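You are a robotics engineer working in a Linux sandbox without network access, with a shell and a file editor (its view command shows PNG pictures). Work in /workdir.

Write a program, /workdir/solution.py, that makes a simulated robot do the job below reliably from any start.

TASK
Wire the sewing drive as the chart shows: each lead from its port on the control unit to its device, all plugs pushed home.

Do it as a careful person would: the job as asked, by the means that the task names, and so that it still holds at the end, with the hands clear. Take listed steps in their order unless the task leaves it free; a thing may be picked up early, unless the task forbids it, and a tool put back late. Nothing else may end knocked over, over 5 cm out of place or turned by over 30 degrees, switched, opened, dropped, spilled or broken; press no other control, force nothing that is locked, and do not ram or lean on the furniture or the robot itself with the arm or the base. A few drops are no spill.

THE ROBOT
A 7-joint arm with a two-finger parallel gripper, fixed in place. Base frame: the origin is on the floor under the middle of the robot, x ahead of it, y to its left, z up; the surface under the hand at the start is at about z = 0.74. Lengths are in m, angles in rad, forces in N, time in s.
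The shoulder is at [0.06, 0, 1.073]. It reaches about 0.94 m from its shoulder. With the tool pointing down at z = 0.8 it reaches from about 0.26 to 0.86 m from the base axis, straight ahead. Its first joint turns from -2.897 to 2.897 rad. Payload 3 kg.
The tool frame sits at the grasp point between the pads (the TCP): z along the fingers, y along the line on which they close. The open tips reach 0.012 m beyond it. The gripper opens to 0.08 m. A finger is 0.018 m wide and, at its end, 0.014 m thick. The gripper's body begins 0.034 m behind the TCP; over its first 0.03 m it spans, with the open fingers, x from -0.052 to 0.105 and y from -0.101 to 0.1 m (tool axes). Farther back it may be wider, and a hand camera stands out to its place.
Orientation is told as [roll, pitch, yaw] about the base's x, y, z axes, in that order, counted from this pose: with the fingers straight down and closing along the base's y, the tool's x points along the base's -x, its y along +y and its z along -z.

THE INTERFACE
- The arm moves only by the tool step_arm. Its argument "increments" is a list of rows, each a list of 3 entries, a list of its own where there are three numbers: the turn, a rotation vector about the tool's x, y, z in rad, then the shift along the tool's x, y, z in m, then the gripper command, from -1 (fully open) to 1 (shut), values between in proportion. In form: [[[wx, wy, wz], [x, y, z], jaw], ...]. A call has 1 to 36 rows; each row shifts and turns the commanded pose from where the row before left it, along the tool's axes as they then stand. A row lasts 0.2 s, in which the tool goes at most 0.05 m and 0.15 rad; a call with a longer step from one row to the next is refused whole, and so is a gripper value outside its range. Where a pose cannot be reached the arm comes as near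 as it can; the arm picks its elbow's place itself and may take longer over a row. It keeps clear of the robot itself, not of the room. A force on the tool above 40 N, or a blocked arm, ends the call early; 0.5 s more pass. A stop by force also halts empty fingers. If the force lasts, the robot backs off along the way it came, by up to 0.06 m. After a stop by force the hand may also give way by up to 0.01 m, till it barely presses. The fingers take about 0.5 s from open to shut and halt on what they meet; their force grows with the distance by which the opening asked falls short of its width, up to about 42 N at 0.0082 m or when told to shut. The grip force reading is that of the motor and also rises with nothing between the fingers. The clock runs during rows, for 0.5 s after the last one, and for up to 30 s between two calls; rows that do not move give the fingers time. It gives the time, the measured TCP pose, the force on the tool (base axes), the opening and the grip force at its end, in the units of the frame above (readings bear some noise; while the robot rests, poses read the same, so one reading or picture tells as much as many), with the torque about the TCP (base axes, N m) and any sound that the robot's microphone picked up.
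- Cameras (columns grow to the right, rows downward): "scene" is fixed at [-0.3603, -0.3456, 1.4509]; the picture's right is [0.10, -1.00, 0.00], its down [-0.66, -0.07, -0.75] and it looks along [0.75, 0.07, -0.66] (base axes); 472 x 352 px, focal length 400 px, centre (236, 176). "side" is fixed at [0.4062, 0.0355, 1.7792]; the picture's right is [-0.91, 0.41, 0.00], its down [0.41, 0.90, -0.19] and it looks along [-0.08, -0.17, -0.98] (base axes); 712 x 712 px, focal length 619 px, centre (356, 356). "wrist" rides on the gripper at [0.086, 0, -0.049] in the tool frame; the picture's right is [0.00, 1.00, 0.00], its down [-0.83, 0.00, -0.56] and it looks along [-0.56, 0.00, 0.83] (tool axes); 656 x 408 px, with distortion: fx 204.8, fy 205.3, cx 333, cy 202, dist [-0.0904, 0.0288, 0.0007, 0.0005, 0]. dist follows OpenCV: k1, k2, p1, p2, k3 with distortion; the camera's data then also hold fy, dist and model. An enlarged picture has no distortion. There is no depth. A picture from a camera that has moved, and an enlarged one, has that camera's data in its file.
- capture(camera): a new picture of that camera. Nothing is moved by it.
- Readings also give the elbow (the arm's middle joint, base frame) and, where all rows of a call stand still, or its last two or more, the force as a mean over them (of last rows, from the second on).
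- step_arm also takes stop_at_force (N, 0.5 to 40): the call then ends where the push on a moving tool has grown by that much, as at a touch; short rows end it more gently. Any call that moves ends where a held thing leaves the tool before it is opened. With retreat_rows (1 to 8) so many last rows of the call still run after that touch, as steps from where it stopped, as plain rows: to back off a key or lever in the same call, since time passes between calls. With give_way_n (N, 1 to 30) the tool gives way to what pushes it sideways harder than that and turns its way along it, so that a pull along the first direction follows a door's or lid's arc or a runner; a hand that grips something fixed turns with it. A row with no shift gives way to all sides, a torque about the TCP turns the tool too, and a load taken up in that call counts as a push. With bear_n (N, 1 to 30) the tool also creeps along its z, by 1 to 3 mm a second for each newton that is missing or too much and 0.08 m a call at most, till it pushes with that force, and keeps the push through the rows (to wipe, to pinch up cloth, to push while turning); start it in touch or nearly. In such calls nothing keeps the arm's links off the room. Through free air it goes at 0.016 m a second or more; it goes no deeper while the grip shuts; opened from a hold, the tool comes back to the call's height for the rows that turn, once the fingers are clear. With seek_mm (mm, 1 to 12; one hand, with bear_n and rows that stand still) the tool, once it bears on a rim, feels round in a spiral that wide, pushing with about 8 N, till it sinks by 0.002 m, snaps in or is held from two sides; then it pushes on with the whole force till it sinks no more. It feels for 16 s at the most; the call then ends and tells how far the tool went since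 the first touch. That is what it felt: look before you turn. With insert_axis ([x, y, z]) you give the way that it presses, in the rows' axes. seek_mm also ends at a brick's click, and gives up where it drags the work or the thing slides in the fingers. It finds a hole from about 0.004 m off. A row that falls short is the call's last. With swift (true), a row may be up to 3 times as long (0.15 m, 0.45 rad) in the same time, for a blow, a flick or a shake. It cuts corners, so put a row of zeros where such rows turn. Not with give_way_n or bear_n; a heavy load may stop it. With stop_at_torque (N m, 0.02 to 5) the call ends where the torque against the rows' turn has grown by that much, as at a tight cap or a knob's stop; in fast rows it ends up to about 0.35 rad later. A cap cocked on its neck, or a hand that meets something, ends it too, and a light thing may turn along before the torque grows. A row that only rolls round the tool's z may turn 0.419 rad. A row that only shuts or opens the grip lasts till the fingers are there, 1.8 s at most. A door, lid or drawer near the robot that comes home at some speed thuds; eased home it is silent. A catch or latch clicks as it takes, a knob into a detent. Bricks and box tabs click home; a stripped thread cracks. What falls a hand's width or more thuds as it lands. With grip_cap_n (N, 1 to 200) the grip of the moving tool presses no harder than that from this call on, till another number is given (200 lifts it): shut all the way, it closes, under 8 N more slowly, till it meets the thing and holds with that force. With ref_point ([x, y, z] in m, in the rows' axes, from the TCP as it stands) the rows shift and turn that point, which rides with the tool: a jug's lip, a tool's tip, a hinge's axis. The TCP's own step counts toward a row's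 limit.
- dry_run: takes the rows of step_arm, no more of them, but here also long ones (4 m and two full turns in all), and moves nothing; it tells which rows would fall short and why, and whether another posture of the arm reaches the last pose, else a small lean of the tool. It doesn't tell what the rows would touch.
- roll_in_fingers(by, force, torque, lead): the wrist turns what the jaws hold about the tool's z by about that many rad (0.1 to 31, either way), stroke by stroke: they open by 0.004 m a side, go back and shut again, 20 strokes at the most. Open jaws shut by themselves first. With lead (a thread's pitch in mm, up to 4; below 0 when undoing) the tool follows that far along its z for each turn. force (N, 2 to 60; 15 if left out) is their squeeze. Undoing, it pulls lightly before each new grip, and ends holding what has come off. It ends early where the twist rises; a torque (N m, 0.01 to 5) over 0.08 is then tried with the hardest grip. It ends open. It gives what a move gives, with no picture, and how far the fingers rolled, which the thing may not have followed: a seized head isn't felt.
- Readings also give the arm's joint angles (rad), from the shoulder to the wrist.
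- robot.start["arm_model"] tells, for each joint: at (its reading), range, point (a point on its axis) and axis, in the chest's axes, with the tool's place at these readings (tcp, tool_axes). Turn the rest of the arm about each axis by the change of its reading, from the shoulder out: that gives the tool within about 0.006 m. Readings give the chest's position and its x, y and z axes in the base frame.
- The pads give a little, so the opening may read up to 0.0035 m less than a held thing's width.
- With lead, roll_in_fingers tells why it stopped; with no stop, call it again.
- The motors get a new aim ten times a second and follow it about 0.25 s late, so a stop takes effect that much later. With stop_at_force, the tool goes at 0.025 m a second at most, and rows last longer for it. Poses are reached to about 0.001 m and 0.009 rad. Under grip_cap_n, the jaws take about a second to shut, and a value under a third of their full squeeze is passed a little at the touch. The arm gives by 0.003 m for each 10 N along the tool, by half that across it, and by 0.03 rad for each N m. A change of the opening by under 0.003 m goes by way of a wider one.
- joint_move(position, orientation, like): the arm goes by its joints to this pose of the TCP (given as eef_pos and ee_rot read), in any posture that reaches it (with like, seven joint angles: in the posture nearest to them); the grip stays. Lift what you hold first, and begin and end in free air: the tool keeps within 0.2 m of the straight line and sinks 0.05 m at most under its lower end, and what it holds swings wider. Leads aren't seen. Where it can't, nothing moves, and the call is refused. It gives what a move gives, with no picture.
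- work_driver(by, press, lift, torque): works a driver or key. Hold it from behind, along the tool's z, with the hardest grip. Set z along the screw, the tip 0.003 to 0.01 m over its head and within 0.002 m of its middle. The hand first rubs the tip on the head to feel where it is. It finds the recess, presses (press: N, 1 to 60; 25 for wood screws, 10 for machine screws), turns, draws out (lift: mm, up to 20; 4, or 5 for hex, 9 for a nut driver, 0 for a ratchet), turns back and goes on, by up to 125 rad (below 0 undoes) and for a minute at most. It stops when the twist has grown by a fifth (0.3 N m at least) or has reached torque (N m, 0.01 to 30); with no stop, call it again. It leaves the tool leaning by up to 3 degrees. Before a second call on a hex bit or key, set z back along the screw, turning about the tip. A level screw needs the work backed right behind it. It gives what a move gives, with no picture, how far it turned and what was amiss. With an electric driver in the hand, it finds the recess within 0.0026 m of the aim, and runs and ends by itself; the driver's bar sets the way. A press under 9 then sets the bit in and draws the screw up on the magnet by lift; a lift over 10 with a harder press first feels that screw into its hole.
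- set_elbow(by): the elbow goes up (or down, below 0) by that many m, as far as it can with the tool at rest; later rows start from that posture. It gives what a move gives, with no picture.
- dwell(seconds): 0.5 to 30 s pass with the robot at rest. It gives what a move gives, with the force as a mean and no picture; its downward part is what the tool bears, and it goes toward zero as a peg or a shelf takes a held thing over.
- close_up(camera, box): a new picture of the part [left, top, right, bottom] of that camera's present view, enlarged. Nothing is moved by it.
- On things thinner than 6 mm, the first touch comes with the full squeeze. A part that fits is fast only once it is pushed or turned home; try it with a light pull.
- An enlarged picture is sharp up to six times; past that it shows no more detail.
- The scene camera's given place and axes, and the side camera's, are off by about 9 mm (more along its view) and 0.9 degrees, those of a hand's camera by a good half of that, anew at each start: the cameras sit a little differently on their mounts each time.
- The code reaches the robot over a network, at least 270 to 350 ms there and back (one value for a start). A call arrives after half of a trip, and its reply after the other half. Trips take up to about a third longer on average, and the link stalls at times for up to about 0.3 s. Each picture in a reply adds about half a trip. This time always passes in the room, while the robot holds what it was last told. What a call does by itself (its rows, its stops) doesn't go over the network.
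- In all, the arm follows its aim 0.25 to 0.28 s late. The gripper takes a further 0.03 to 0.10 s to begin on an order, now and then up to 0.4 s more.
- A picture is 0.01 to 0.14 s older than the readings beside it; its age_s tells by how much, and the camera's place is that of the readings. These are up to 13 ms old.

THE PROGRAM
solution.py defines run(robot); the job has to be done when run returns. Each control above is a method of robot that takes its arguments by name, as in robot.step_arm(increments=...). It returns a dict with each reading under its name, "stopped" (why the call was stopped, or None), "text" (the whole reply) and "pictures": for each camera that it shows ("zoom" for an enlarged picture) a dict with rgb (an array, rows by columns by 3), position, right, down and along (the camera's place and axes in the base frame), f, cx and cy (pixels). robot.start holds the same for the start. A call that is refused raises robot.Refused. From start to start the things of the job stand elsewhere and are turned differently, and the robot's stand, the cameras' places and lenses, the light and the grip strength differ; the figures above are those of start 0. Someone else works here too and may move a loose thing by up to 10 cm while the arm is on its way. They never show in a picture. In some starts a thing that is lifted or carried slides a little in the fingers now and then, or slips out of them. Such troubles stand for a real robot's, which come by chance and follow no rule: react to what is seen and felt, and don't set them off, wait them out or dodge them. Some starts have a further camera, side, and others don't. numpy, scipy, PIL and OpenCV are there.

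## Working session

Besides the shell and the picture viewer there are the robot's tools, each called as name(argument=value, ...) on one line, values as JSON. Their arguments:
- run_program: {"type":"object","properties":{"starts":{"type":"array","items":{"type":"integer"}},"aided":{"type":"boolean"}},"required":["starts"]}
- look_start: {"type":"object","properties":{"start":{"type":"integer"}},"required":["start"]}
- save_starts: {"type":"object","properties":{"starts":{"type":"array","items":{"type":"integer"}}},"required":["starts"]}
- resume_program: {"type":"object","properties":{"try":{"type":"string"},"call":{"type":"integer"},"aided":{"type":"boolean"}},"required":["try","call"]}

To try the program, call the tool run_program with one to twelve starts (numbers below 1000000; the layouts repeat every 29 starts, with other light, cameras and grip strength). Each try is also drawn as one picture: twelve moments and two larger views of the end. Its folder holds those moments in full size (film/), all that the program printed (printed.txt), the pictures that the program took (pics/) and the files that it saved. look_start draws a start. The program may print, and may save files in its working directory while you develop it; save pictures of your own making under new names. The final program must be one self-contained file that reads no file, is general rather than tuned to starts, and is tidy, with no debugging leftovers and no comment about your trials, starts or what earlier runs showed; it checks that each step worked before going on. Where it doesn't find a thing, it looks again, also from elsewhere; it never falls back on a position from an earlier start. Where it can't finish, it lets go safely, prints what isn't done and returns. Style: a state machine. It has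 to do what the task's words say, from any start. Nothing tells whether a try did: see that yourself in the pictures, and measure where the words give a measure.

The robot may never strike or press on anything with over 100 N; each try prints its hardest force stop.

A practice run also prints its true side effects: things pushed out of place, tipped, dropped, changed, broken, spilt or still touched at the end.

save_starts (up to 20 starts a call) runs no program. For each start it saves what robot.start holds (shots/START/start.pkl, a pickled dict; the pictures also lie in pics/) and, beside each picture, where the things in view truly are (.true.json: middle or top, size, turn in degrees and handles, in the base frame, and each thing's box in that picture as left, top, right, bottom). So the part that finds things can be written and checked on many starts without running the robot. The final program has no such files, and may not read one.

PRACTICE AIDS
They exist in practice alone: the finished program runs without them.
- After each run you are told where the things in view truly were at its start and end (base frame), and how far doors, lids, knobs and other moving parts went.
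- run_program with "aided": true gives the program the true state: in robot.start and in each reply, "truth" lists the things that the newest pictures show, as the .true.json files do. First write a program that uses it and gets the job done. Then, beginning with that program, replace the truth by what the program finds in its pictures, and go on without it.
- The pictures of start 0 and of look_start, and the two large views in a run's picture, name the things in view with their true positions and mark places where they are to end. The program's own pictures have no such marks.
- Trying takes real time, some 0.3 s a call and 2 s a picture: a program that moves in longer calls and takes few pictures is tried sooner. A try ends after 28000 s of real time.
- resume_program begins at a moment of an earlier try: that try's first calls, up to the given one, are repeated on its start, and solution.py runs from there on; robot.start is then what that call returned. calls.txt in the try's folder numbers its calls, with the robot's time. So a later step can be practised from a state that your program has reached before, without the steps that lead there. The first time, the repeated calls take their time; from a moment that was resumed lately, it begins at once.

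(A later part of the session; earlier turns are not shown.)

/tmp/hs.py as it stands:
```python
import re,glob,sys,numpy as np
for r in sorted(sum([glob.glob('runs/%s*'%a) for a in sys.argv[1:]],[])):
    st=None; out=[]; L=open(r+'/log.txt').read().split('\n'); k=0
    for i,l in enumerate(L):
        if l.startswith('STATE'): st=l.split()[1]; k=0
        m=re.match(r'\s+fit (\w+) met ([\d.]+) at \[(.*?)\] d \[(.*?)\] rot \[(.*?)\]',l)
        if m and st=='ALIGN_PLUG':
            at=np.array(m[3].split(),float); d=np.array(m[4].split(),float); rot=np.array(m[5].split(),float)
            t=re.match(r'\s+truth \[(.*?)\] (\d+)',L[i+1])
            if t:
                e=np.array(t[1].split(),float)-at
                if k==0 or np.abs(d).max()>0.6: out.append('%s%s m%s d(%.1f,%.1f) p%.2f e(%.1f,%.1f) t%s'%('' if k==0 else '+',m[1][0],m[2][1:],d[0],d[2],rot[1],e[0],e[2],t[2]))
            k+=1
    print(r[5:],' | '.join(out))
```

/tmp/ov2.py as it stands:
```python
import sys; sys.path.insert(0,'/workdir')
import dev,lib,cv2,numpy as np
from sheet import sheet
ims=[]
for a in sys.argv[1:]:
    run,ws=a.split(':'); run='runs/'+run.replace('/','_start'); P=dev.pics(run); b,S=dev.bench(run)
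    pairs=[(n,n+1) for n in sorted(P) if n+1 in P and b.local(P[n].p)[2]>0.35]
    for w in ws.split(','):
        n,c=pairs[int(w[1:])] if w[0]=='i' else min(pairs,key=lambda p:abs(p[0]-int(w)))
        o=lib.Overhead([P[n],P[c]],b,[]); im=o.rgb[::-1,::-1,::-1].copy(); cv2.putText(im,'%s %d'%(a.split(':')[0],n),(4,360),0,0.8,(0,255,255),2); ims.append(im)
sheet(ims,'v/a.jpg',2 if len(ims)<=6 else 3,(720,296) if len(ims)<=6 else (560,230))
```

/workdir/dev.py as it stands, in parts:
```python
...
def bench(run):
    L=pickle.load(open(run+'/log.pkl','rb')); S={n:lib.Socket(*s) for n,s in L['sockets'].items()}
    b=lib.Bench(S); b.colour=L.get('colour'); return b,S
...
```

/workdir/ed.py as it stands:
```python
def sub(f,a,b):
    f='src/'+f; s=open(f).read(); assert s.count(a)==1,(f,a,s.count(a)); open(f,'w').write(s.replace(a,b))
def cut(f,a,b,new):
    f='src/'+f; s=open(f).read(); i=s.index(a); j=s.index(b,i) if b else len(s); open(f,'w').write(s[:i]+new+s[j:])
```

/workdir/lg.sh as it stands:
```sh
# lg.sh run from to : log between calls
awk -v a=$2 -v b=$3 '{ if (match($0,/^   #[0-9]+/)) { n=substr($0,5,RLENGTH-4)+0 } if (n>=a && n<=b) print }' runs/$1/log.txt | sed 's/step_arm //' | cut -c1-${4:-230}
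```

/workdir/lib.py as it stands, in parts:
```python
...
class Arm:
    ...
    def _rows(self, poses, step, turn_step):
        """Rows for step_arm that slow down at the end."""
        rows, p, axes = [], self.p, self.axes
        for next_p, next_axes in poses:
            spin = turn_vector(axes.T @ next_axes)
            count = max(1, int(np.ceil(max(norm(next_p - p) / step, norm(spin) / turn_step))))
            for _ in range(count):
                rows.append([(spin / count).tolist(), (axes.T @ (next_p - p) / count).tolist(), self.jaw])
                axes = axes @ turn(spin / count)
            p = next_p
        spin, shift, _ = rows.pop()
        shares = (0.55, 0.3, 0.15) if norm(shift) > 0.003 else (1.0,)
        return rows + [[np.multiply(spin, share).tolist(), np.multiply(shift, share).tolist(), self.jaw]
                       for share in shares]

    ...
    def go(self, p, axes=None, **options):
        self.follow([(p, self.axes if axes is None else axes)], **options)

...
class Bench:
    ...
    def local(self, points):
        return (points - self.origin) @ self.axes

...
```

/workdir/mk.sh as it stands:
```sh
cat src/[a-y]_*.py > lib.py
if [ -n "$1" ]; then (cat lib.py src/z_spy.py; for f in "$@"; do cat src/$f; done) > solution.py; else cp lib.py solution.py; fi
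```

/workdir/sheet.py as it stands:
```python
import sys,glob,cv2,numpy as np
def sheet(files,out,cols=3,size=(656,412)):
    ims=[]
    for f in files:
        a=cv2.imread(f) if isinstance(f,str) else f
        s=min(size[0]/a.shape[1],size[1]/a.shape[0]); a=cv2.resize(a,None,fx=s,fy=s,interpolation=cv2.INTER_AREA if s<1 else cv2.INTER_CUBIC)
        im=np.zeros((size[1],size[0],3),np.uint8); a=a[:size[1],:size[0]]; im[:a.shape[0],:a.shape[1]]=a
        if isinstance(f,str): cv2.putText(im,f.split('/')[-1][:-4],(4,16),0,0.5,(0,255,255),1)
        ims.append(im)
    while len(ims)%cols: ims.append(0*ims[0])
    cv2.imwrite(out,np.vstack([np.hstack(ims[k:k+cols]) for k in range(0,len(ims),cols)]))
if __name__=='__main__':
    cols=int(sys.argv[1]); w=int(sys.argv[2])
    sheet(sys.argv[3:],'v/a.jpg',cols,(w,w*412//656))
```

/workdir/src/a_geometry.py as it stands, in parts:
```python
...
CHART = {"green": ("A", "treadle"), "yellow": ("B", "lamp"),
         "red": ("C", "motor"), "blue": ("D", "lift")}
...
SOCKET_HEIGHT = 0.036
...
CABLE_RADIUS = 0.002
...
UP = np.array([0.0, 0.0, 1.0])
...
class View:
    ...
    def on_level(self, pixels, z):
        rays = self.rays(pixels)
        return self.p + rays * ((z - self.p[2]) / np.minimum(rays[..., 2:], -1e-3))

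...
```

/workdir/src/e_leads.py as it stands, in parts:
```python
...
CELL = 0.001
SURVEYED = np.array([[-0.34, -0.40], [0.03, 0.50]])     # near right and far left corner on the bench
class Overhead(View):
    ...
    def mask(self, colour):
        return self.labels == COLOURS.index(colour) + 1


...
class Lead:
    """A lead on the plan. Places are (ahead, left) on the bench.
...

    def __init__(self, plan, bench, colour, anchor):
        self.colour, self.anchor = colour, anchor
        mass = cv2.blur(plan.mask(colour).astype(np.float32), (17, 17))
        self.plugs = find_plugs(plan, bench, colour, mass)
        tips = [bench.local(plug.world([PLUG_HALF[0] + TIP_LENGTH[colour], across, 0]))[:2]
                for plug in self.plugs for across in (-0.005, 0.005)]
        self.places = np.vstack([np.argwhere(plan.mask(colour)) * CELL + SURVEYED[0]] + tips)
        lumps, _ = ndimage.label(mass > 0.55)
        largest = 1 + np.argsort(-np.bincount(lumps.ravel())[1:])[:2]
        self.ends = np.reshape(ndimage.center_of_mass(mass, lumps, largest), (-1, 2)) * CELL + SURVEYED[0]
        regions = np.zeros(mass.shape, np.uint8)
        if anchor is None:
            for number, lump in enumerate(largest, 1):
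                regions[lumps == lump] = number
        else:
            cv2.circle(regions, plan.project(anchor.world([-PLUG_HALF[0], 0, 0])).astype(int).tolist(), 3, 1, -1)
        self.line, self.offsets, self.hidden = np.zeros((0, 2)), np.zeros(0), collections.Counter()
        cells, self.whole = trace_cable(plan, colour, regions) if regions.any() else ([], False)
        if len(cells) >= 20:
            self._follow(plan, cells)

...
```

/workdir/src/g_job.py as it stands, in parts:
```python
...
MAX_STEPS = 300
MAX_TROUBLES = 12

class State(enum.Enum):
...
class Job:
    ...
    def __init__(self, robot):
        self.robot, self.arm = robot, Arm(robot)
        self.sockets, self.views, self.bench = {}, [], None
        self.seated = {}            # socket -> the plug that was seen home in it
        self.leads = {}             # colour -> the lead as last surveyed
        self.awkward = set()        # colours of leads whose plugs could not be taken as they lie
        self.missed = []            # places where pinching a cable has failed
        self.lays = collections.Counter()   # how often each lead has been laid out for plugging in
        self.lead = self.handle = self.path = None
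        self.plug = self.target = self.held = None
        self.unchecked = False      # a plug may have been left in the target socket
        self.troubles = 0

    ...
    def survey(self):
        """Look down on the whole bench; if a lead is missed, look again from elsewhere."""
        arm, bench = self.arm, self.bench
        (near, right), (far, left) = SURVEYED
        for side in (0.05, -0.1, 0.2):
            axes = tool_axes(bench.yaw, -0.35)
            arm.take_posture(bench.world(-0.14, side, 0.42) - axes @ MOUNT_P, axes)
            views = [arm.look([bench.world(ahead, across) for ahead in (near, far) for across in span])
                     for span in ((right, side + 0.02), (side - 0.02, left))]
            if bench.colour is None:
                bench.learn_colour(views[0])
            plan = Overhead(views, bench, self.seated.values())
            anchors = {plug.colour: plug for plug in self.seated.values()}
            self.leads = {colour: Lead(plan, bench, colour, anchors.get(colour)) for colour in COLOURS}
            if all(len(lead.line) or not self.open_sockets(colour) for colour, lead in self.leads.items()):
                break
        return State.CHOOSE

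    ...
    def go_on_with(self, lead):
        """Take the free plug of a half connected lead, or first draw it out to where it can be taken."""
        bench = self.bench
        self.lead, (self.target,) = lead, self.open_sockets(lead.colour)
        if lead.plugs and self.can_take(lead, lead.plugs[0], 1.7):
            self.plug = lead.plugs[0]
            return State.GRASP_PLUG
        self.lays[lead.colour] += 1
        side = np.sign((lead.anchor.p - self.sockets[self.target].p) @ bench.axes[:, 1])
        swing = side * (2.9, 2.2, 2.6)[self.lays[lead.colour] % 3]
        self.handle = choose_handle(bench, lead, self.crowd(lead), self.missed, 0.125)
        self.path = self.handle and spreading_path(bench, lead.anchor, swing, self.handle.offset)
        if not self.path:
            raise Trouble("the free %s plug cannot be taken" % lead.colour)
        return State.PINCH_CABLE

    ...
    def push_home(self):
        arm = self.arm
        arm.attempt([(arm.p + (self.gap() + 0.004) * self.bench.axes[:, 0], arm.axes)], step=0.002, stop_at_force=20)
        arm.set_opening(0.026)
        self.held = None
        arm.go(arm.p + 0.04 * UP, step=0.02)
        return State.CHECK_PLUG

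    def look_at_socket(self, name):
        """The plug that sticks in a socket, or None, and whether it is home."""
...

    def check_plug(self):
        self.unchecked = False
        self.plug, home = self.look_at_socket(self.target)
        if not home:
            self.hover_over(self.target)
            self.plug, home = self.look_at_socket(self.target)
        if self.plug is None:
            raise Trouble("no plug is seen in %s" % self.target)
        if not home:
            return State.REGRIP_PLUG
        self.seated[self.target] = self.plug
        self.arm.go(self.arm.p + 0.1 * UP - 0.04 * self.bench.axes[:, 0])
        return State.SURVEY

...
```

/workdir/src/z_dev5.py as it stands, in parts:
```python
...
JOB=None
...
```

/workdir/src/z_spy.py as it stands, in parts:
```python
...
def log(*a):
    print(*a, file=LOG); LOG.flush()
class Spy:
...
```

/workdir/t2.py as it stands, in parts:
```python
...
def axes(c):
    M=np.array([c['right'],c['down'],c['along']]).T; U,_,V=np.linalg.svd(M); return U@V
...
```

View /workdir/runs/019_start24/film.png

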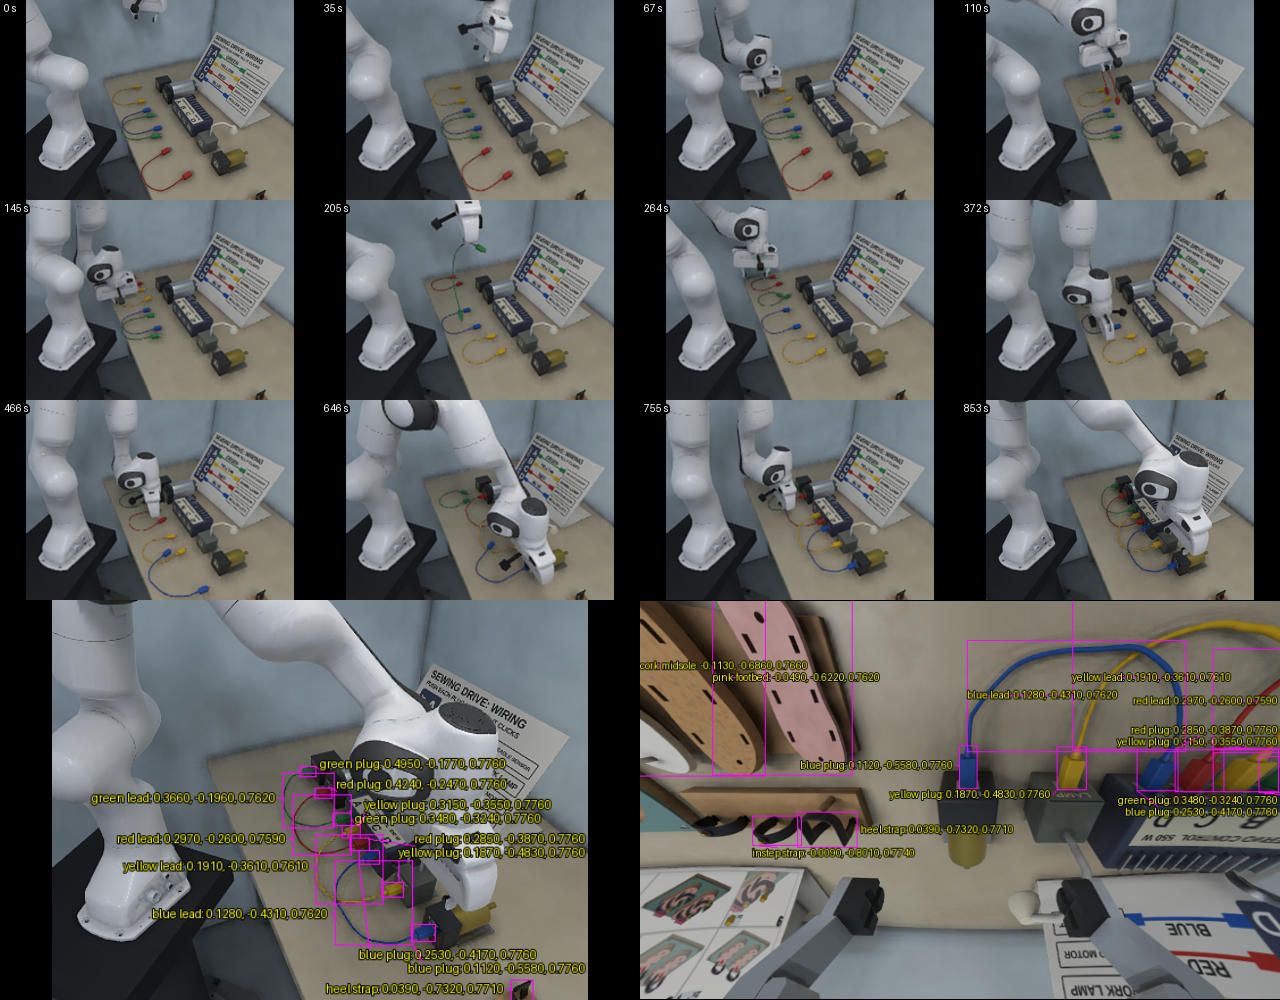

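```bash
cd /workdir; grep -n -B6 -A4 "stopped in row" runs/019_start5/log.txt | grep -v "^--" | sed 's/step_arm //; s/q=\[[^]]*\] //' | cut -c1-210 | head -70; python3 /tmp/hs.py 019_start25 019_start24 019_start9 019_start5
```

```text
92-   #59 t=131.2 p=[0.4005, 0.1163, 0.7999] F=[0.9, 0.2, 0.2] w=0.0457 
93-   #60 close_up wrist
94-   #61 t=133.3 p=[0.4021, 0.115, 0.7723] F=[0.1, -0.5, 0.4] w=0.0178 
95-   #62 t=135.8 p=[0.4013, 0.1153, 0.7575] F=[-0.4, -1.1, -0.1] w=0.0178 
96-   #63 t=137.0 p=[0.4001, 0.1152, 0.7543] F=[0.1, -0.4, -0.3] w=0.0178 
97-   #64 t=138.1 p=[0.4011, 0.1154, 0.7531] F=[0.9, 0.1, -0.1] w=0.0178 
98:   #65 t=139.2 p=[0.4012, 0.1156, 0.7525] F=[-0.3, 0.5, 0.4] w=0.0167 ['mean force: [-1.92, 0.28, 5.47]', 'stops so far: 1, the hardest at 40 N', 'stopped in row 1: the force on the tool passed its limit at 
99-   #66 t=140.7 p=[0.4012, 0.1156, 0.7529] F=[-0.4, 0.1, 0.3] w=0.0027 ['stops so far: 1, the hardest at 40 N']
100-   #67 t=141.9 p=[0.4012, 0.1156, 0.7529] F=[-0.2, 0.1, -0.6] w=0.0034 ['mean force: [-0.44, -0.02, -0.1]', 'stops so far: 1, the hardest at 40 N']
101-STATE CARRY_LEAD 67
102-   #68 t=146.1 p=[0.4341, 0.2195, 1.0016] F=[0.5, 0.2, 0.1] w=0.0034 ['stops so far: 1, the hardest at 40 N']
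506-      truth [-28.6 -66.6  37.2] 90
507-   #294 t=577.4 p=[0.4778, 0.3137, 0.7854] F=[0.0, -0.1, 0.3] w=0.0159 ['stops so far: 1, the hardest at 40 N']
508-   #295 close_up wrist
509-    fit blue met 0.87 at [-28.5 -65.6  35.8] d [-0. -0.  0.] rot [-0.004 -0.004 -0.006]
510-      truth [-28.6 -66.6  36.2] 90
511-STATE ENTER_SOCKET 295
512:   #296 t=580.0 p=[0.4797, 0.316, 0.7856] F=[-0.5, 0.9, 0.6] w=0.0159 ['stops so far: 1, the hardest at 40 N', "stopped in row 6: the force on the tool changed by as much as was asked; the commanded pose no
513:   #297 t=585.6 p=[0.4865, 0.3228, 0.7861] F=[-1.3, -0.7, -0.8] w=0.0159 ['mean force: [-5.46, -4.43, 0.11]', 'the tool went since the first touch: [0.0046, 0.0045, 0.0004]', 'heard: snap', 'stops so far: 1
514-    gap 0.1
515-STATE PUSH_HOME 297
516-   #298 t=587.0 p=[0.4866, 0.3228, 0.7861] F=[-8.4, -7.5, 2.8] w=0.016 ['stops so far: 1, the hardest at 40 N']
517-   #299 t=588.8 p=[0.4866, 0.3228, 0.7862] F=[0.8, -0.5, 0.1] w=0.0262 ['mean force: [-0.17, 0.02, 0.06]', 'stops so far: 1, the hardest at 40 N']
599-   #343 t=657.9 p=[0.3821, 0.4034, 0.7856] F=[0.0, 1.0, -0.3] w=0.0162 ['stops so far: 1, the hardest at 40 N']
600-   #344 close_up wrist
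601-    fit green met 0.87 at [-32.1  65.5  35.1] d [ 0. -0. -0.] rot [-0.002  0.003  0.   ]
602-      truth [-30.8  64.2  35.2] 89
603-   #345 t=659.6 p=[0.382, 0.4034, 0.7867] F=[0.5, -0.6, 0.1] w=0.0162 ['stops so far: 1, the hardest at 40 N']
604-STATE ENTER_SOCKET 345
605:   #346 t=661.9 p=[0.3842, 0.4079, 0.7861] F=[0.0, -0.6, 0.1] w=0.0162 ['stops so far: 1, the hardest at 40 N', "stopped in row 7: the force on the tool changed by as much as was asked; the commanded pose n
606:   #347 t=668.8 p=[0.3927, 0.4156, 0.7863] F=[-0.9, -1.3, -0.9] w=0.0162 ['mean force: [-4.31, -5.06, 0.46]', 'the tool went since the first touch: [0.004, 0.004, 0.0002]', 'heard: snap', 'stops so far: 1, 
607-    gap 0.2
608-STATE PUSH_HOME 347
609-   #348 t=670.3 p=[0.3927, 0.4156, 0.7864] F=[-9.6, -10.5, 4.4] w=0.0162 ['stops so far: 1, the hardest at 40 N']
610-   #349 t=672.1 p=[0.3927, 0.4155, 0.7864] F=[0.0, -0.1, 0.5] w=0.0262 ['mean force: [-0.26, -0.26, -0.16]', 'stops so far: 1, the hardest at 40 N']
019_start24 r m.87 d(0.0,-0.0) p-0.09 e(1.2,-0.3) t95 | r m.87 d(-0.3,0.3) p-0.02 e(0.8,0.4) t91 | y m.88 d(-0.2,-0.1) p-0.07 e(-0.8,0.1) t94 | y m.89 d(-0.4,0.4) p-0.01 e(-0.1,0.0) t90 | b m.89 d(-0.5,0.4) p-0.01 e(0.1,-0.1) t90 | b m.89 d(-0.7,-0.0) p0.00 e(0.4,0.1) t90 | g m.89 d(-0.3,0.8) p0.00 e(1.3,0.3) t89 | g m.00 d(0.0,0.0) p-0.00 e(11.4,0.0) t91 | +g m.79 d(8.6,0.9) p-0.01 e(2.8,-0.9) t91
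019_start25 r m.86 d(-0.9,-0.5) p-0.14 e(0.4,0.8) t99 | r m.87 d(-0.1,0.4) p-0.01 e(-0.2,0.3) t90 | y m.89 d(-0.7,0.5) p-0.01 e(-2.6,0.4) t90 | y m.89 d(-0.6,0.7) p-0.01 e(-1.8,0.4) t90 | b m.89 d(-0.7,0.1) p-0.00 e(-1.1,-0.3) t90 | b m.86 d(1.3,-0.0) p-0.08 e(-1.3,0.5) t95 | g m.89 d(-0.6,0.2) p0.00 e(0.1,-0.3) t89 | g m.87 d(-0.7,0.1) p-0.08 e(0.7,0.3) t94
019_start5 r m.89 d(0.1,0.4) p-0.01 e(1.3,0.9) t90 | r m.88 d(0.2,0.2) p-0.02 e(1.2,1.1) t90 | y m.89 d(0.5,0.1) p-0.01 e(-0.6,1.0) t90 | y m.89 d(-0.1,0.4) p-0.00 e(-1.0,1.1) t90 | b m.88 d(-0.5,0.5) p-0.02 e(-0.5,0.4) t91 | b m.87 d(-0.7,0.3) p-0.02 e(-0.5,0.5) t91 | g m.89 d(0.0,0.5) p-0.01 e(1.2,0.3) t90 | g m.87 d(0.1,0.2) p-0.01 e(1.2,0.4) t90
019_start9 r m.89 d(-0.5,0.4) p-0.00 e(0.5,0.1) t90 | r m.87 d(-0.3,0.7) p-0.01 e(0.2,0.9) t90 | y m.87 d(-0.0,0.2) p-0.01 e(-0.8,0.4) t90 | y m.89 d(-0.5,0.6) p-0.01 e(-1.7,1.1) t90 | b m.90 d(-0.7,0.7) p-0.03 e(-1.1,-0.4) t91 | b m.91 d(0.0,1.5) p0.10 e(-0.6,0.8) t83 | g m.85 d(-0.4,0.1) p0.01 e(1.5,0.9) t89 | g m.89 d(-0.3,0.1) p0.00 e(0.8,0.3) t90
```

```bash
cd /workdir; grep -n -B7 -A3 "first touch" runs/019_start25/log.txt | sed 's/step_arm //; s/q=\[[^]]*\] //; s/stopped in row.*//' | cut -c1-190; grep -B22 -A3 "STATE REGRIP" runs/019_start25/log.txt | sed 's/step_arm //; s/q=\[[^]]*\] //' | cut -c1-190
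```

```text
354-      truth [-32.6 -23.   37.7] 90
355-   #222 t=502.2 p=[0.3076, -0.3394, 0.7871] F=[0.5, 0.2, -0.3] w=0.0163 
356-   #223 close_up wrist
357-    fit red met 0.87 at [-31.6 -22.1  35.9] d [-0. -0.  0.] rot [ 0.001 -0.002 -0.006]
358-      truth [-31.2 -23.   36.7] 90
359-STATE ENTER_SOCKET 223
360-   #224 t=505.2 p=[0.3112, -0.3427, 0.7868] F=[0.6, 0.4, 1.3] w=0.0163 ["
361:   #225 t=509.9 p=[0.3192, -0.3504, 0.7879] F=[-0.2, 1.0, -0.6] w=0.0163 ['mean force: [-4.21, 4.98, 1.71]', 'the tool went since the first touch: [0.0046, -0.0043, 0.0007]', 'heard: sna
362-    gap 0.4
363-STATE PUSH_HOME 225
364-   #226 t=511.3 p=[0.3193, -0.3506, 0.7879] F=[-9.3, 11.6, 6.8] w=0.0163 
--
406-      truth [ -31.2 -160.2   37.7] 90
407-   #249 t=548.8 p=[0.2126, -0.4391, 0.7856] F=[0.4, -0.5, -0.4] w=0.0163 
408-   #250 close_up wrist
409-    fit yellow met 0.88 at [ -28.2 -160.    36.2] d [-0.  0.  0.] rot [ 0.006  0.004 -0.002]
410-      truth [ -29.8 -160.2   36.7] 89
411-STATE ENTER_SOCKET 250
412-   #251 t=551.9 p=[0.2168, -0.4433, 0.7854] F=[-1.5, 3.6, 1.7] w=0.0163 
413:   #252 t=555.5 p=[0.2221, -0.4483, 0.7862] F=[-0.2, 0.3, -1.5] w=0.0163 ['mean force: [-4.77, 6.74, 1.82]', 'the tool went since the first touch: [0.0047, -0.0044, 0.0009]', 'heard: sna
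414-    gap 0.2
415-STATE PUSH_HOME 252
416-   #253 t=557.0 p=[0.2222, -0.4484, 0.7863] F=[-7.9, 10.2, 4.1] w=0.0163 
--
461-   #277 t=593.9 p=[0.3413, -0.3099, 0.7865] F=[-0.6, -0.8, -0.1] w=0.016 
462-   #278 close_up wrist
463-    fit yellow met 0.89 at [-28.3  22.4  36.3] d [-0.1 -0.   0. ] rot [-0.006 -0.001 -0.001]
464-      truth [-29.8  22.3  36.7] 90
465-   #279 t=595.6 p=[0.3404, -0.3089, 0.7865] F=[-0.4, -0.2, 0.3] w=0.016 
466-STATE ENTER_SOCKET 279
467-   #280 t=598.5 p=[0.3451, -0.314, 0.7855] F=[-4.2, 0.0, 1.7] w=0.016 
468:   #281 t=601.8 p=[0.3503, -0.3192, 0.7859] F=[0.7, 0.3, -1.4] w=0.016 ['mean force: [-5.68, 4.28, 0.85]', 'the tool went since the first touch: [0.0045, -0.0047, 0.0002]', 'heard: snap'
469-    gap 0.2
470-STATE PUSH_HOME 281
471-   #282 t=603.3 p=[0.3503, -0.3192, 0.786] F=[-10.9, 7.7, 4.7] w=0.016 
--
515-      truth [ -29.7 -264.8   36.7] 89
516-   #306 t=639.5 p=[0.1366, -0.5109, 0.7867] F=[-0.4, -0.8, -0.1] w=0.0162 
517-   #307 close_up wrist
518-    fit blue met 0.89 at [ -29.7 -264.7   36.2] d [-0. -0.  0.] rot [-0.003 -0.002  0.   ]
519-      truth [ -30.5 -265.5   35.7] 90
520-STATE ENTER_SOCKET 307
521-   #308 t=642.7 p=[0.1412, -0.5158, 0.7865] F=[-1.9, 4.8, -0.3] w=0.0162 
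522:   #309 t=645.4 p=[0.1456, -0.52, 0.7862] F=[0.8, -1.3, -1.2] w=0.0162 ['mean force: [-4.37, 6.59, -0.11]', 'the tool went since the first touch: [0.0045, -0.0043, 0.0]', 'heard: snap', 
523-    gap 1.4
524-STATE PUSH_HOME 309
525-   #310 t=646.8 p=[0.146, -0.5204, 0.7862] F=[-6.6, 8.0, 5.5] w=0.0162 
--
560-      truth [-29.8 -65.4  36.7] 90
561-   #330 t=680.0 p=[0.2767, -0.3698, 0.7871] F=[0.5, 0.0, -0.5] w=0.0161 
562-   #331 close_up wrist
563-    fit blue met 0.84 at [-30.  -65.9  35.9] d [ 0.1 -0.  -0. ] rot [ 0.001 -0.007 -0.   ]
564-      truth [-30.5 -66.1  35.7] 90
565-STATE ENTER_SOCKET 331
566-   #332 t=682.9 p=[0.2799, -0.3728, 0.7865] F=[-0.9, -0.8, 2.4] w=0.0161 ["
567:   #333 t=688.0 p=[0.2857, -0.3793, 0.7869] F=[-0.4, 0.0, -0.5] w=0.0161 ['mean force: [-5.4, 3.89, 0.38]', 'the tool went since the first touch: [0.0037, -0.0041, 0.0003]', 'heard: snap
568-    gap 1.5
569-STATE PUSH_HOME 333
570-   #334 t=689.4 p=[0.2866, -0.38, 0.7871] F=[-9.0, 9.7, 4.3] w=0.0161 
   #187 close_up wrist
    fit red met 0.88 at [-32.  174.7  36.1] d [ 0.1 -0.  -0. ] rot [-0.001 -0.006 -0.003]
      truth [-32.  174.3  36.7] 90
   #188 t=445.1 p=[0.4475, -0.2002, 0.787] F=[-0.3, 0.4, 0.4] w=0.0163 
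   #189 close_up wrist
    fit red met 0.88 at [-32.5 175.1  35.9] d [ 0. -0. -0.] rot [ 0.006 -0.001  0.005]
      truth [-32.7 175.   36.7] 90
STATE ENTER_SOCKET 189
   #190 t=448.3 p=[0.453, -0.205, 0.7872] F=[-1.8, 0.2, -2.0] w=0.0163 
    gap 9.8
STATE PUSH_HOME 190
   #191 t=450.2 p=[0.4556, -0.2078, 0.7865] F=[-3.5, 1.2, -0.5] w=0.0163 ["stopped in row 6: the force on the tool changed by as much as was asked; the commanded pose now lies on the row's l
   #192 t=452.5 p=[0.4557, -0.2078, 0.7865] F=[0.9, 0.2, 0.2] w=0.0261 ['mean force: [-0.2, -0.18, -0.14]']
   #193 t=454.4 p=[0.4562, -0.2069, 0.8285] F=[0.9, -0.2, 0.3] w=0.0261 
STATE CHECK_PLUG 193
   #194 close_up wrist
    fit red met 0.92 at [-21.3 175.3  34.9] d [-4.9  0.1 -1.1] rot [-0.    -0.006 -0.006]
      truth [-21.4 175.   35.7] 90
   #195 t=456.6 p=[0.4516, -0.2049, 0.8649] F=[0.6, -0.5, 0.1] w=0.0261 
   #196 close_up wrist
    fit red met 0.93 at [-21.4 175.4  35. ] d [-5.   0.2 -1. ] rot [-0.002 -0.003 -0.008]
      truth [-21.4 175.   35.7] 90
STATE REGRIP_PLUG 196
   #197 t=458.9 p=[0.4522, -0.2038, 0.8192] F=[0.5, -0.1, -0.1] w=0.0261 
   #198 t=460.5 p=[0.4531, -0.2037, 0.8008] F=[-0.9, -0.3, -0.1] w=0.0261 
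   #199 t=462.8 p=[0.4525, -0.2045, 0.7869] F=[-0.4, -0.4, 0.3] w=0.0261 
```

```bash
cd /workdir; sh lg.sh 019_start25 172 187 200; sh lg.sh 019_start24 392 404 200
```

```text
   #172 close_up wrist
   #173 close_up wrist
    lead green [(-63, 270, -22), (-85, 218, 28)] bend [-210.0, 255.0] len 298 {}
    lead yellow [(-75, -55, -16), (-77, -144, 23)] bend [-212.0, -101.0] len 302 {}
    lead red [(-106, 152, 0), (-89, -11, -13)] bend [-230.0, 77.0] len 304 {}
    lead blue [(-85, -209, -30), (-76, -289, 8)] bend [-214.0, -250.0] len 302 {}
STATE CHOOSE 173
    plan ready ['green', 'yellow', 'red', 'blue'] stuck [] []
    take red motor
STATE GRASP_PLUG 173
   #174 joint_move t=425.1 p=[0.3787, -0.1636, 0.9077] q=[-0.06, -0.31, -0.49, 2.9, -0.39, 0.45, 0.6] F=[0.3, -0.3, 0.2] w=0.08 
   #175 t=427.2 p=[0.3774, -0.1624, 0.8031] q=[-0.11, 0.15, -0.3, 2.89, 0.13, 0.01, 0.25] F=[-0.5, 0.7, -0.6] w=0.0348 
   #176 close_up wrist
    fit red met 0.93 at [-106.8  151.8    7.2] d [-0.9 -0.2 -0.8] rot [ 0.005  0.    -0.006]
      truth [-106.2  150.9    7.7] 90
   #177 t=429.5 p=[0.3769, -0.1637, 0.7735] q=[-0.32, 0.28, -0.09, 2.86, 0.17, -0.1, 0.22] F=[-0.3, -0.3, -0.3] w=0.0261 
   #178 t=431.8 p=[0.3784, -0.1625, 0.761] q=[-0.38, 0.33, -0.04, 2.84, 0.16, -0.13, 0.22] F=[-0.2, 0.7, 0.1] w=0.0261 
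   #179 t=433.0 p=[0.3783, -0.1623, 0.7575] q=[-0.36, 0.35, -0.05, 2.84, 0.16, -0.14, 0.22] F=[-0.4, -1.0, 0.8] w=0.0261 
   #180 t=434.5 p=[0.3782, -0.1624, 0.7575] q=[-0.35, 0.35, -0.06, 2.84, 0.17, -0.14, 0.22] F=[0.3, -0.4, -0.3] w=0.0165 ['mean force: [-0.13, 0.07, 0.26]']
   #181 t=436.1 p=[0.3599, -0.1444, 0.7615] q=[-0.33, 0.31, -0.04, 2.91, 0.18, -0.18, 0.24] F=[-0.4, -0.2, -0.4] w=0.0165 
STATE ALIGN_PLUG 181
   #182 t=439.4 p=[0.4417, -0.1932, 0.786] q=[-0.15, 0.33, -0.23, 2.65, 0.33, 0.09, 0.09] F=[-0.1, -0.3, 0.5] w=0.0163 
   #183 close_up wrist
    fit red met 0.86 at [-40.2 175.7  34.9] d [-0.9  0.3 -0.5] rot [-0.003 -0.141  0.002]
      truth [-39.8 175.   35.7] 99
   #184 t=441.7 p=[0.4474, -0.1999, 0.7883] q=[-0.18, 0.33, -0.24, 2.55, 0.31, 0.32, 0.08] F=[0.1, -0.6, 0.2] w=0.0163 
   #185 close_up wrist
    fit red met 0.88 at [-33.1 175.4  37.3] d [ 0.1 -0.  -0.2] rot [ 0.005 -0.009 -0.004]
      truth [-32.7 175.   37.7] 91
   #186 t=443.4 p=[0.4476, -0.2006, 0.7872] q=[-0.18, 0.34, -0.25, 2.55, 0.3, 0.33, 0.09] F=[0.4, -0.2, 1.1] w=0.0163 
   #187 close_up wrist
    fit red met 0.88 at [-32.  174.7  36.1] d [ 0.1 -0.  -0. ] rot [-0.001 -0.006 -0.003]
      truth [-32.  174.3  36.7] 90
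   #392 t=792.2 p=[0.3461, -0.1897, 0.7748] q=[-0.24, 0.26, -0.37, 2.87, -0.31, -0.02, 1.29] F=[1.1, -0.1, -0.3] w=0.0419 
   #393 t=794.4 p=[0.3466, -0.1875, 0.7615] q=[-0.24, 0.32, -0.35, 2.86, -0.3, -0.09, 1.3] F=[-0.7, 0.0, -0.4] w=0.0419 
   #394 t=795.7 p=[0.3461, -0.189, 0.7579] q=[-0.25, 0.33, -0.34, 2.85, -0.3, -0.08, 1.3] F=[0.5, -0.3, 0.4] w=0.0419 
   #395 t=797.1 p=[0.3459, -0.1891, 0.7579] q=[-0.26, 0.33, -0.34, 2.85, -0.3, -0.08, 1.3] F=[0.4, -0.2, 0.5] w=0.0163 ['mean force: [0.04, -0.11, -0.23]']
   #396 t=798.7 p=[0.3461, -0.1649, 0.7607] q=[-0.15, 0.31, -0.37, 2.89, -0.27, -0.09, 1.34] F=[0.0, -0.4, -0.2] w=0.0163 
STATE ALIGN_PLUG 396
   #397 t=802.6 p=[0.3279, -0.3042, 0.7888] q=[-0.91, 0.27, 0.04, 2.74, -0.06, 0.03, -0.02] F=[-0.3, -1.1, 0.5] w=0.0163 
   #398 close_up wrist
    fit green met 0.00 at [-39.8  66.5  38.7] d [0. 0. 0.] rot [-0.    -0.004 -0.004]
      truth [-28.4  65.5  38.7] 91
    fit green met 0.79 at [-31.2  66.5  39.6] d [ 8.6 -0.   0.9] rot [ 0.    -0.007 -0.004]
      truth [-28.4  65.5  38.7] 91
   #399 t=804.8 p=[0.3257, -0.302, 0.7838] q=[-0.91, 0.29, 0.04, 2.74, -0.07, 0.01, -0.02] F=[-0.7, -0.7, -0.3] w=0.0163 
   #400 close_up wrist
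    fit green met 0.79 at [-33.9  66.8  34.9] d [ 0. -0.  0.] rot [ 0.001 -0.008  0.004]
      truth [-31.2  65.5  34.7] 91
   #401 t=806.6 p=[0.3269, -0.3049, 0.7846] q=[-0.9, 0.28, 0.03, 2.73, -0.07, 0.04, -0.02] F=[-0.5, 0.1, 0.2] w=0.0163 
   #402 close_up wrist
    fit green met 0.79 at [-31.5  65.6  35.6] d [ 0. -0.  0.] rot [-0.003  0.003  0.004]
      truth [-29.1  64.8  34.7] 90
   #403 t=808.3 p=[0.3267, -0.304, 0.7849] q=[-0.89, 0.28, 0.02, 2.73, -0.07, 0.04, -0.01] F=[-0.1, 0.2, -0.3] w=0.0163 
   #404 close_up wrist
    fit green met 0.79 at [-32.1  65.6  35.6] d [-0.  0. -0.] rot [-0.003  0.003 -0.005]
      truth [-29.1  64.8  34.7] 90
```

```bash
cd /workdir; grep -v '^   #\|^STATE\|fit\|truth\|gap' runs/019_start9/log.txt | tail -42 | cut -c1-170; python3 /tmp/ov2.py 019/9:i-10,i-9,i-8,i-7,i-6,i-5,i-4,i-3,i-2 019/24:i-4,i-3,i-2
```

```text
    lead green [(-79, 285, -22), (-77, 231, 27)] bend [-215.0, 252.0] len 300 {}
    lead yellow [(-77, -65, -21), (-83, -148, 19)] bend [-217.0, -100.0] len 304 {}
    lead red [(-90, 126, -37), (-58, -6, -10)] bend [-199.0, 70.0] len 304 {}
    lead blue [(-76, -202, -10), (-77, -291, 13)] bend [-213.0, -248.0] len 306 {}
    plan ready ['green', 'yellow', 'red', 'blue'] stuck [] []
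    take red motor
    lead green [(-79, 284, -22), (-77, 231, 27)] bend [-215.0, 252.0] len 300 {}
    lead yellow [(-77, -65, -21), (-83, -148, 20)] bend [-217.0, -101.0] len 304 {}
    lead red [(-63, -2, -15)] bend [-154.0, 120.0] len 356 {}
    lead blue [(-76, -202, -10), (-77, -291, 13)] bend [-213.0, -248.0] len 306 {}
    take red C
    lead green [(-79, 284, -22), (-76, 231, 27)] bend [-215.0, 253.0] len 300 {}
    lead yellow [(-77, -65, -20), (-83, -147, 19)] bend [-216.0, -102.0] len 302 {}
    lead blue [(-76, -201, -10), (-77, -291, 13)] bend [-212.0, -247.0] len 304 {}
    plan ready ['green', 'yellow', 'blue'] stuck [] []
    take yellow lamp
    lead green [(-79, 284, -22), (-77, 231, 26)] bend [-216.0, 253.0] len 300 {}
    lead yellow [(-77, -63, -26)] bend [-166.0, -137.0] len 358 {}
    lead blue [(-76, -201, -10), (-77, -291, 13)] bend [-213.0, -246.0] len 304 {}
    take yellow B
    lead green [(-79, 284, -22), (-77, 231, 26)] bend [-215.0, 252.0] len 300 {}
    lead blue [(-77, -202, -10), (-77, -291, 13)] bend [-213.0, -248.0] len 302 {}
    plan ready ['green', 'blue'] stuck [] []
    take blue lift
    lead green [(-79, 285, -22), (-77, 231, 27)] bend [-215.0, 252.0] len 300 {}
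    lead blue [(-70, -192, -26)] bend [-165.0, -253.0] len 364 {}
    carry blue [-0.16  -0.172  0.022] handle [-0.132 -0.168] -9 s 0.124
    lead green [(-79, 284, -22), (-77, 231, 27)] bend [-215.0, 252.0] len 300 {}
    lead blue [(-99, -145, 19)] bend [-168.0, -269.0] len 354 {'yellow': 2}
    carry blue [-0.145 -0.182  0.022] handle [-0.157 -0.168] 22 s 0.124
    lead green [(-79, 284, -22), (-77, 231, 27)] bend [-216.0, 252.0] len 300 {}
    lead blue [(-86, -168, -1)] bend [-168.0, -270.0] len 354 {}
    carry blue [-0.186 -0.165  0.022] handle [-0.148 -0.173] 9 s 0.124
    lead green [(-79, 284, -22), (-77, 231, 26)] bend [-216.0, 252.0] len 300 {}
    lead blue [(-147, -126, 46)] bend [-170.0, -271.0] len 348 {}
    take blue D
    lead green [(-79, 284, -22), (-77, 231, 27)] bend [-215.0, 252.0] len 300 {}
    plan ready ['green'] stuck [] []
    take green treadle
    lead green [(-74, 225, 48)] bend [-168.0, 259.0] len 358 {}
    take green A
END 8 troubles 0 calls 438
```

View /workdir/v/a.jpg

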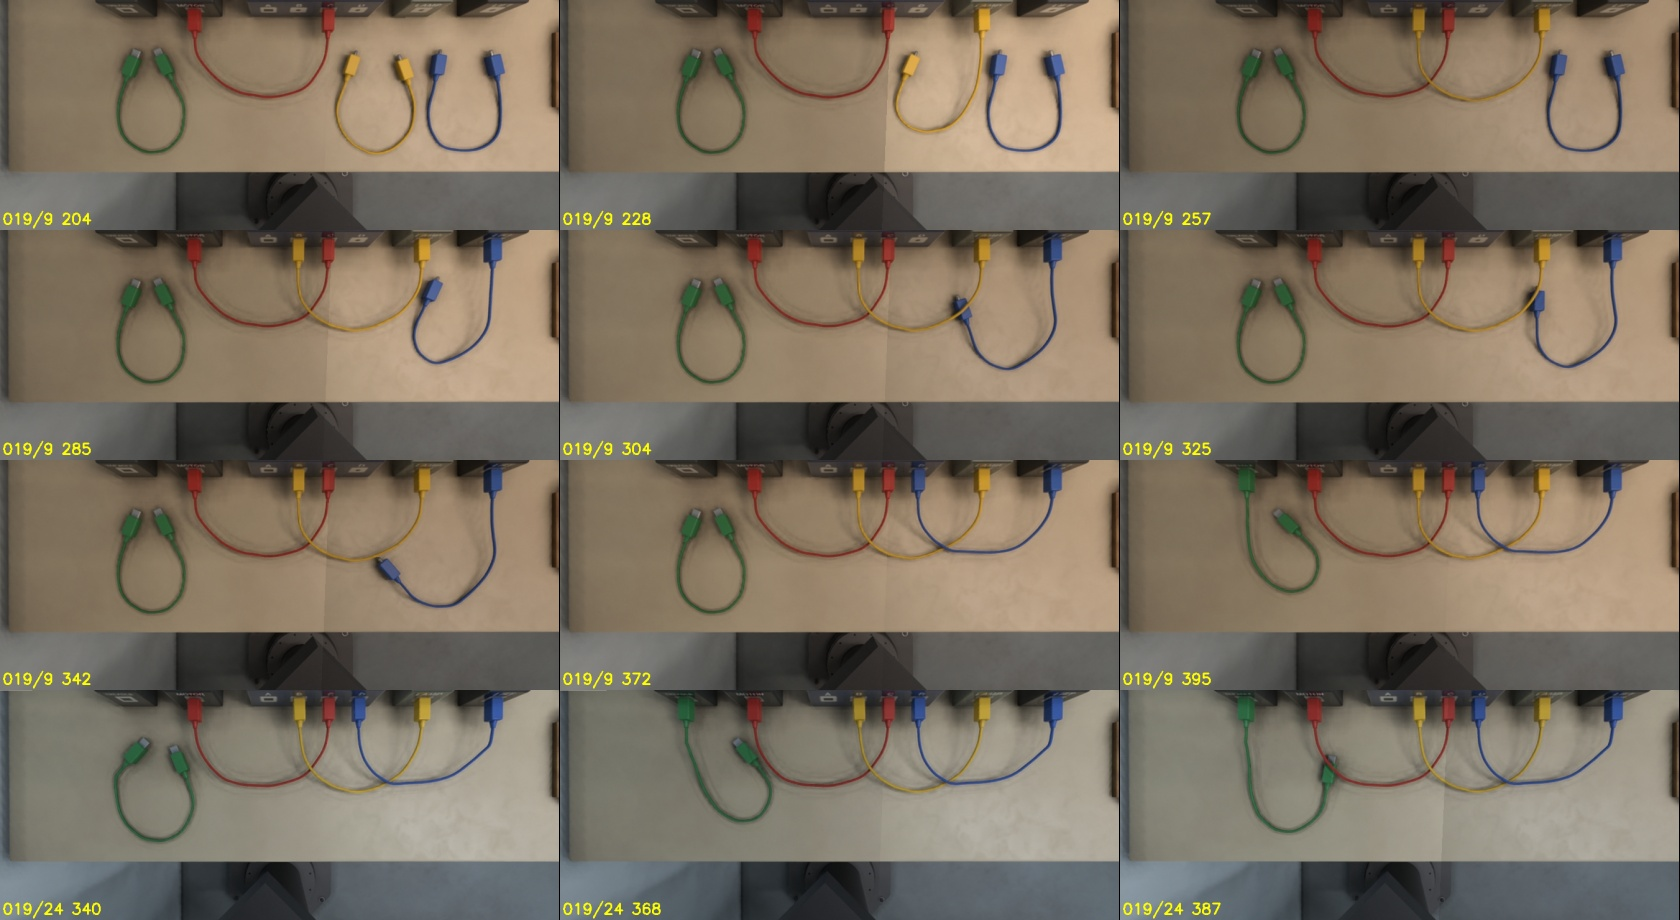

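```bash
cd /workdir; cat > /tmp/e3.py <<'EOF'
from ed import *
sub('e_leads.py','''    def __init__(self, plan, bench, colour, anchor):
        self.colour, self.anchor = colour, anchor
''','''    def __init__(self, plan, bench, colour, seated):
        anchor = seated[0] if seated else None
        self.colour, self.anchor = colour, anchor
''')
sub('e_leads.py','''        self.places = np.vstack([np.argwhere(plan.mask(colour)) * CELL + SURVEYED[0]] + tips)
''','''        height = 0.8 * SOCKET_HEIGHT if len(seated) == 2 else CABLE_RADIUS      # a connected lead hangs free
        shown = plan.on_level(np.argwhere(plan.mask(colour))[:, ::-1], bench.z + height)
        self.places = np.vstack([bench.local(shown)[:, :2]] + tips)
''')
cut('g_job.py','''            anchors = {plug.colour''','''            if all(len(lead.line)''','''            for colour, ends in CHART.items():
                self.leads[colour] = Lead(plan, bench, colour, [self.seated[end] for end in ends if end in self.seated])
''')
sub('g_job.py','''swing = side * (2.9, 2.2, 2.6)[self.lays[lead.colour] % 3]''','''swing = side * (2.2, 1.9, 2.6)[self.spreads % 3]
        self.spreads += 1''')
sub('g_job.py','''        self.lays[lead.colour] += 1
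        side''','''        side''')
sub('g_job.py','''        self.lead = self.handle = self.path = None
''','''        self.spreads = 0            # how often the present free plug has been drawn out
        self.lead = self.handle = self.path = None
''')
sub('g_job.py','''        self.seated[self.target] = self.plug
        self.arm.go(self.arm.p + 0.1 * UP - 0.04 * self.bench.axes[:, 0])
        return State.SURVEY''','''        self.seated[self.target], self.spreads = self.plug, 0
        self.stand_back()
        return State.SURVEY''')
sub('g_job.py','''    def check_plug(self):''','''    def stand_back(self):
        self.arm.go(self.arm.p + 0.1 * UP - 0.04 * self.bench.axes[:, 0])

    def check_plug(self):''')
sub('g_job.py','''                return State.CHECK_PLUG
        return State.DONE''','''                return State.CHECK_PLUG
        self.stand_back()
        return State.DONE''')
sub('g_job.py','MAX_TROUBLES = 12','MAX_TROUBLES = 20')
EOF
python3 /tmp/e3.py; cat > src/z_fault.py <<'EOF'
import random
_get=Spy.__getattr__
RNG=None; LEFT=3
def _getattr(s,name):
    call=_get(s,name)
    if name!='step_arm': return call
    def faulty(**kw):
        global RNG,LEFT
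        if RNG is None: RNG=random.Random(int(np.asarray(s.start['pictures']['wrist']['rgb']).sum())+SEED)
        rows=kw['increments']; a=JOB.arm
        if LEFT and len(kw)==1 and rows[0][2]>0.99 and a.width>0.002 and len(rows)>4 and RNG.random()<(P_CABLE if a.width<0.01 else P_PLUG):
            k=RNG.randrange(len(rows)//4,len(rows)); LEFT-=1; z=[0,0,0]
            log('FAULT',s.n,'cable' if a.width<0.01 else 'plug')
            r=call(increments=rows[:min(k,32)]+[[z,z,0.25]]*2)
            log('    dropped at',JOB.bench.local(np.array(r['eef_pos'])).round(3))
            r=dict(call(increments=[[z,z,1.0]]*2)); r['stopped']='slip'; return r
        return call(**kw)
    return faulty
Spy.__getattr__=_getattr
SEED=0; P_CABLE=0.07; P_PLUG=0.07
EOF
sh mk.sh z_dev5.py z_fault.py; python3 -c "import solution"
```

```text
(no output)
```

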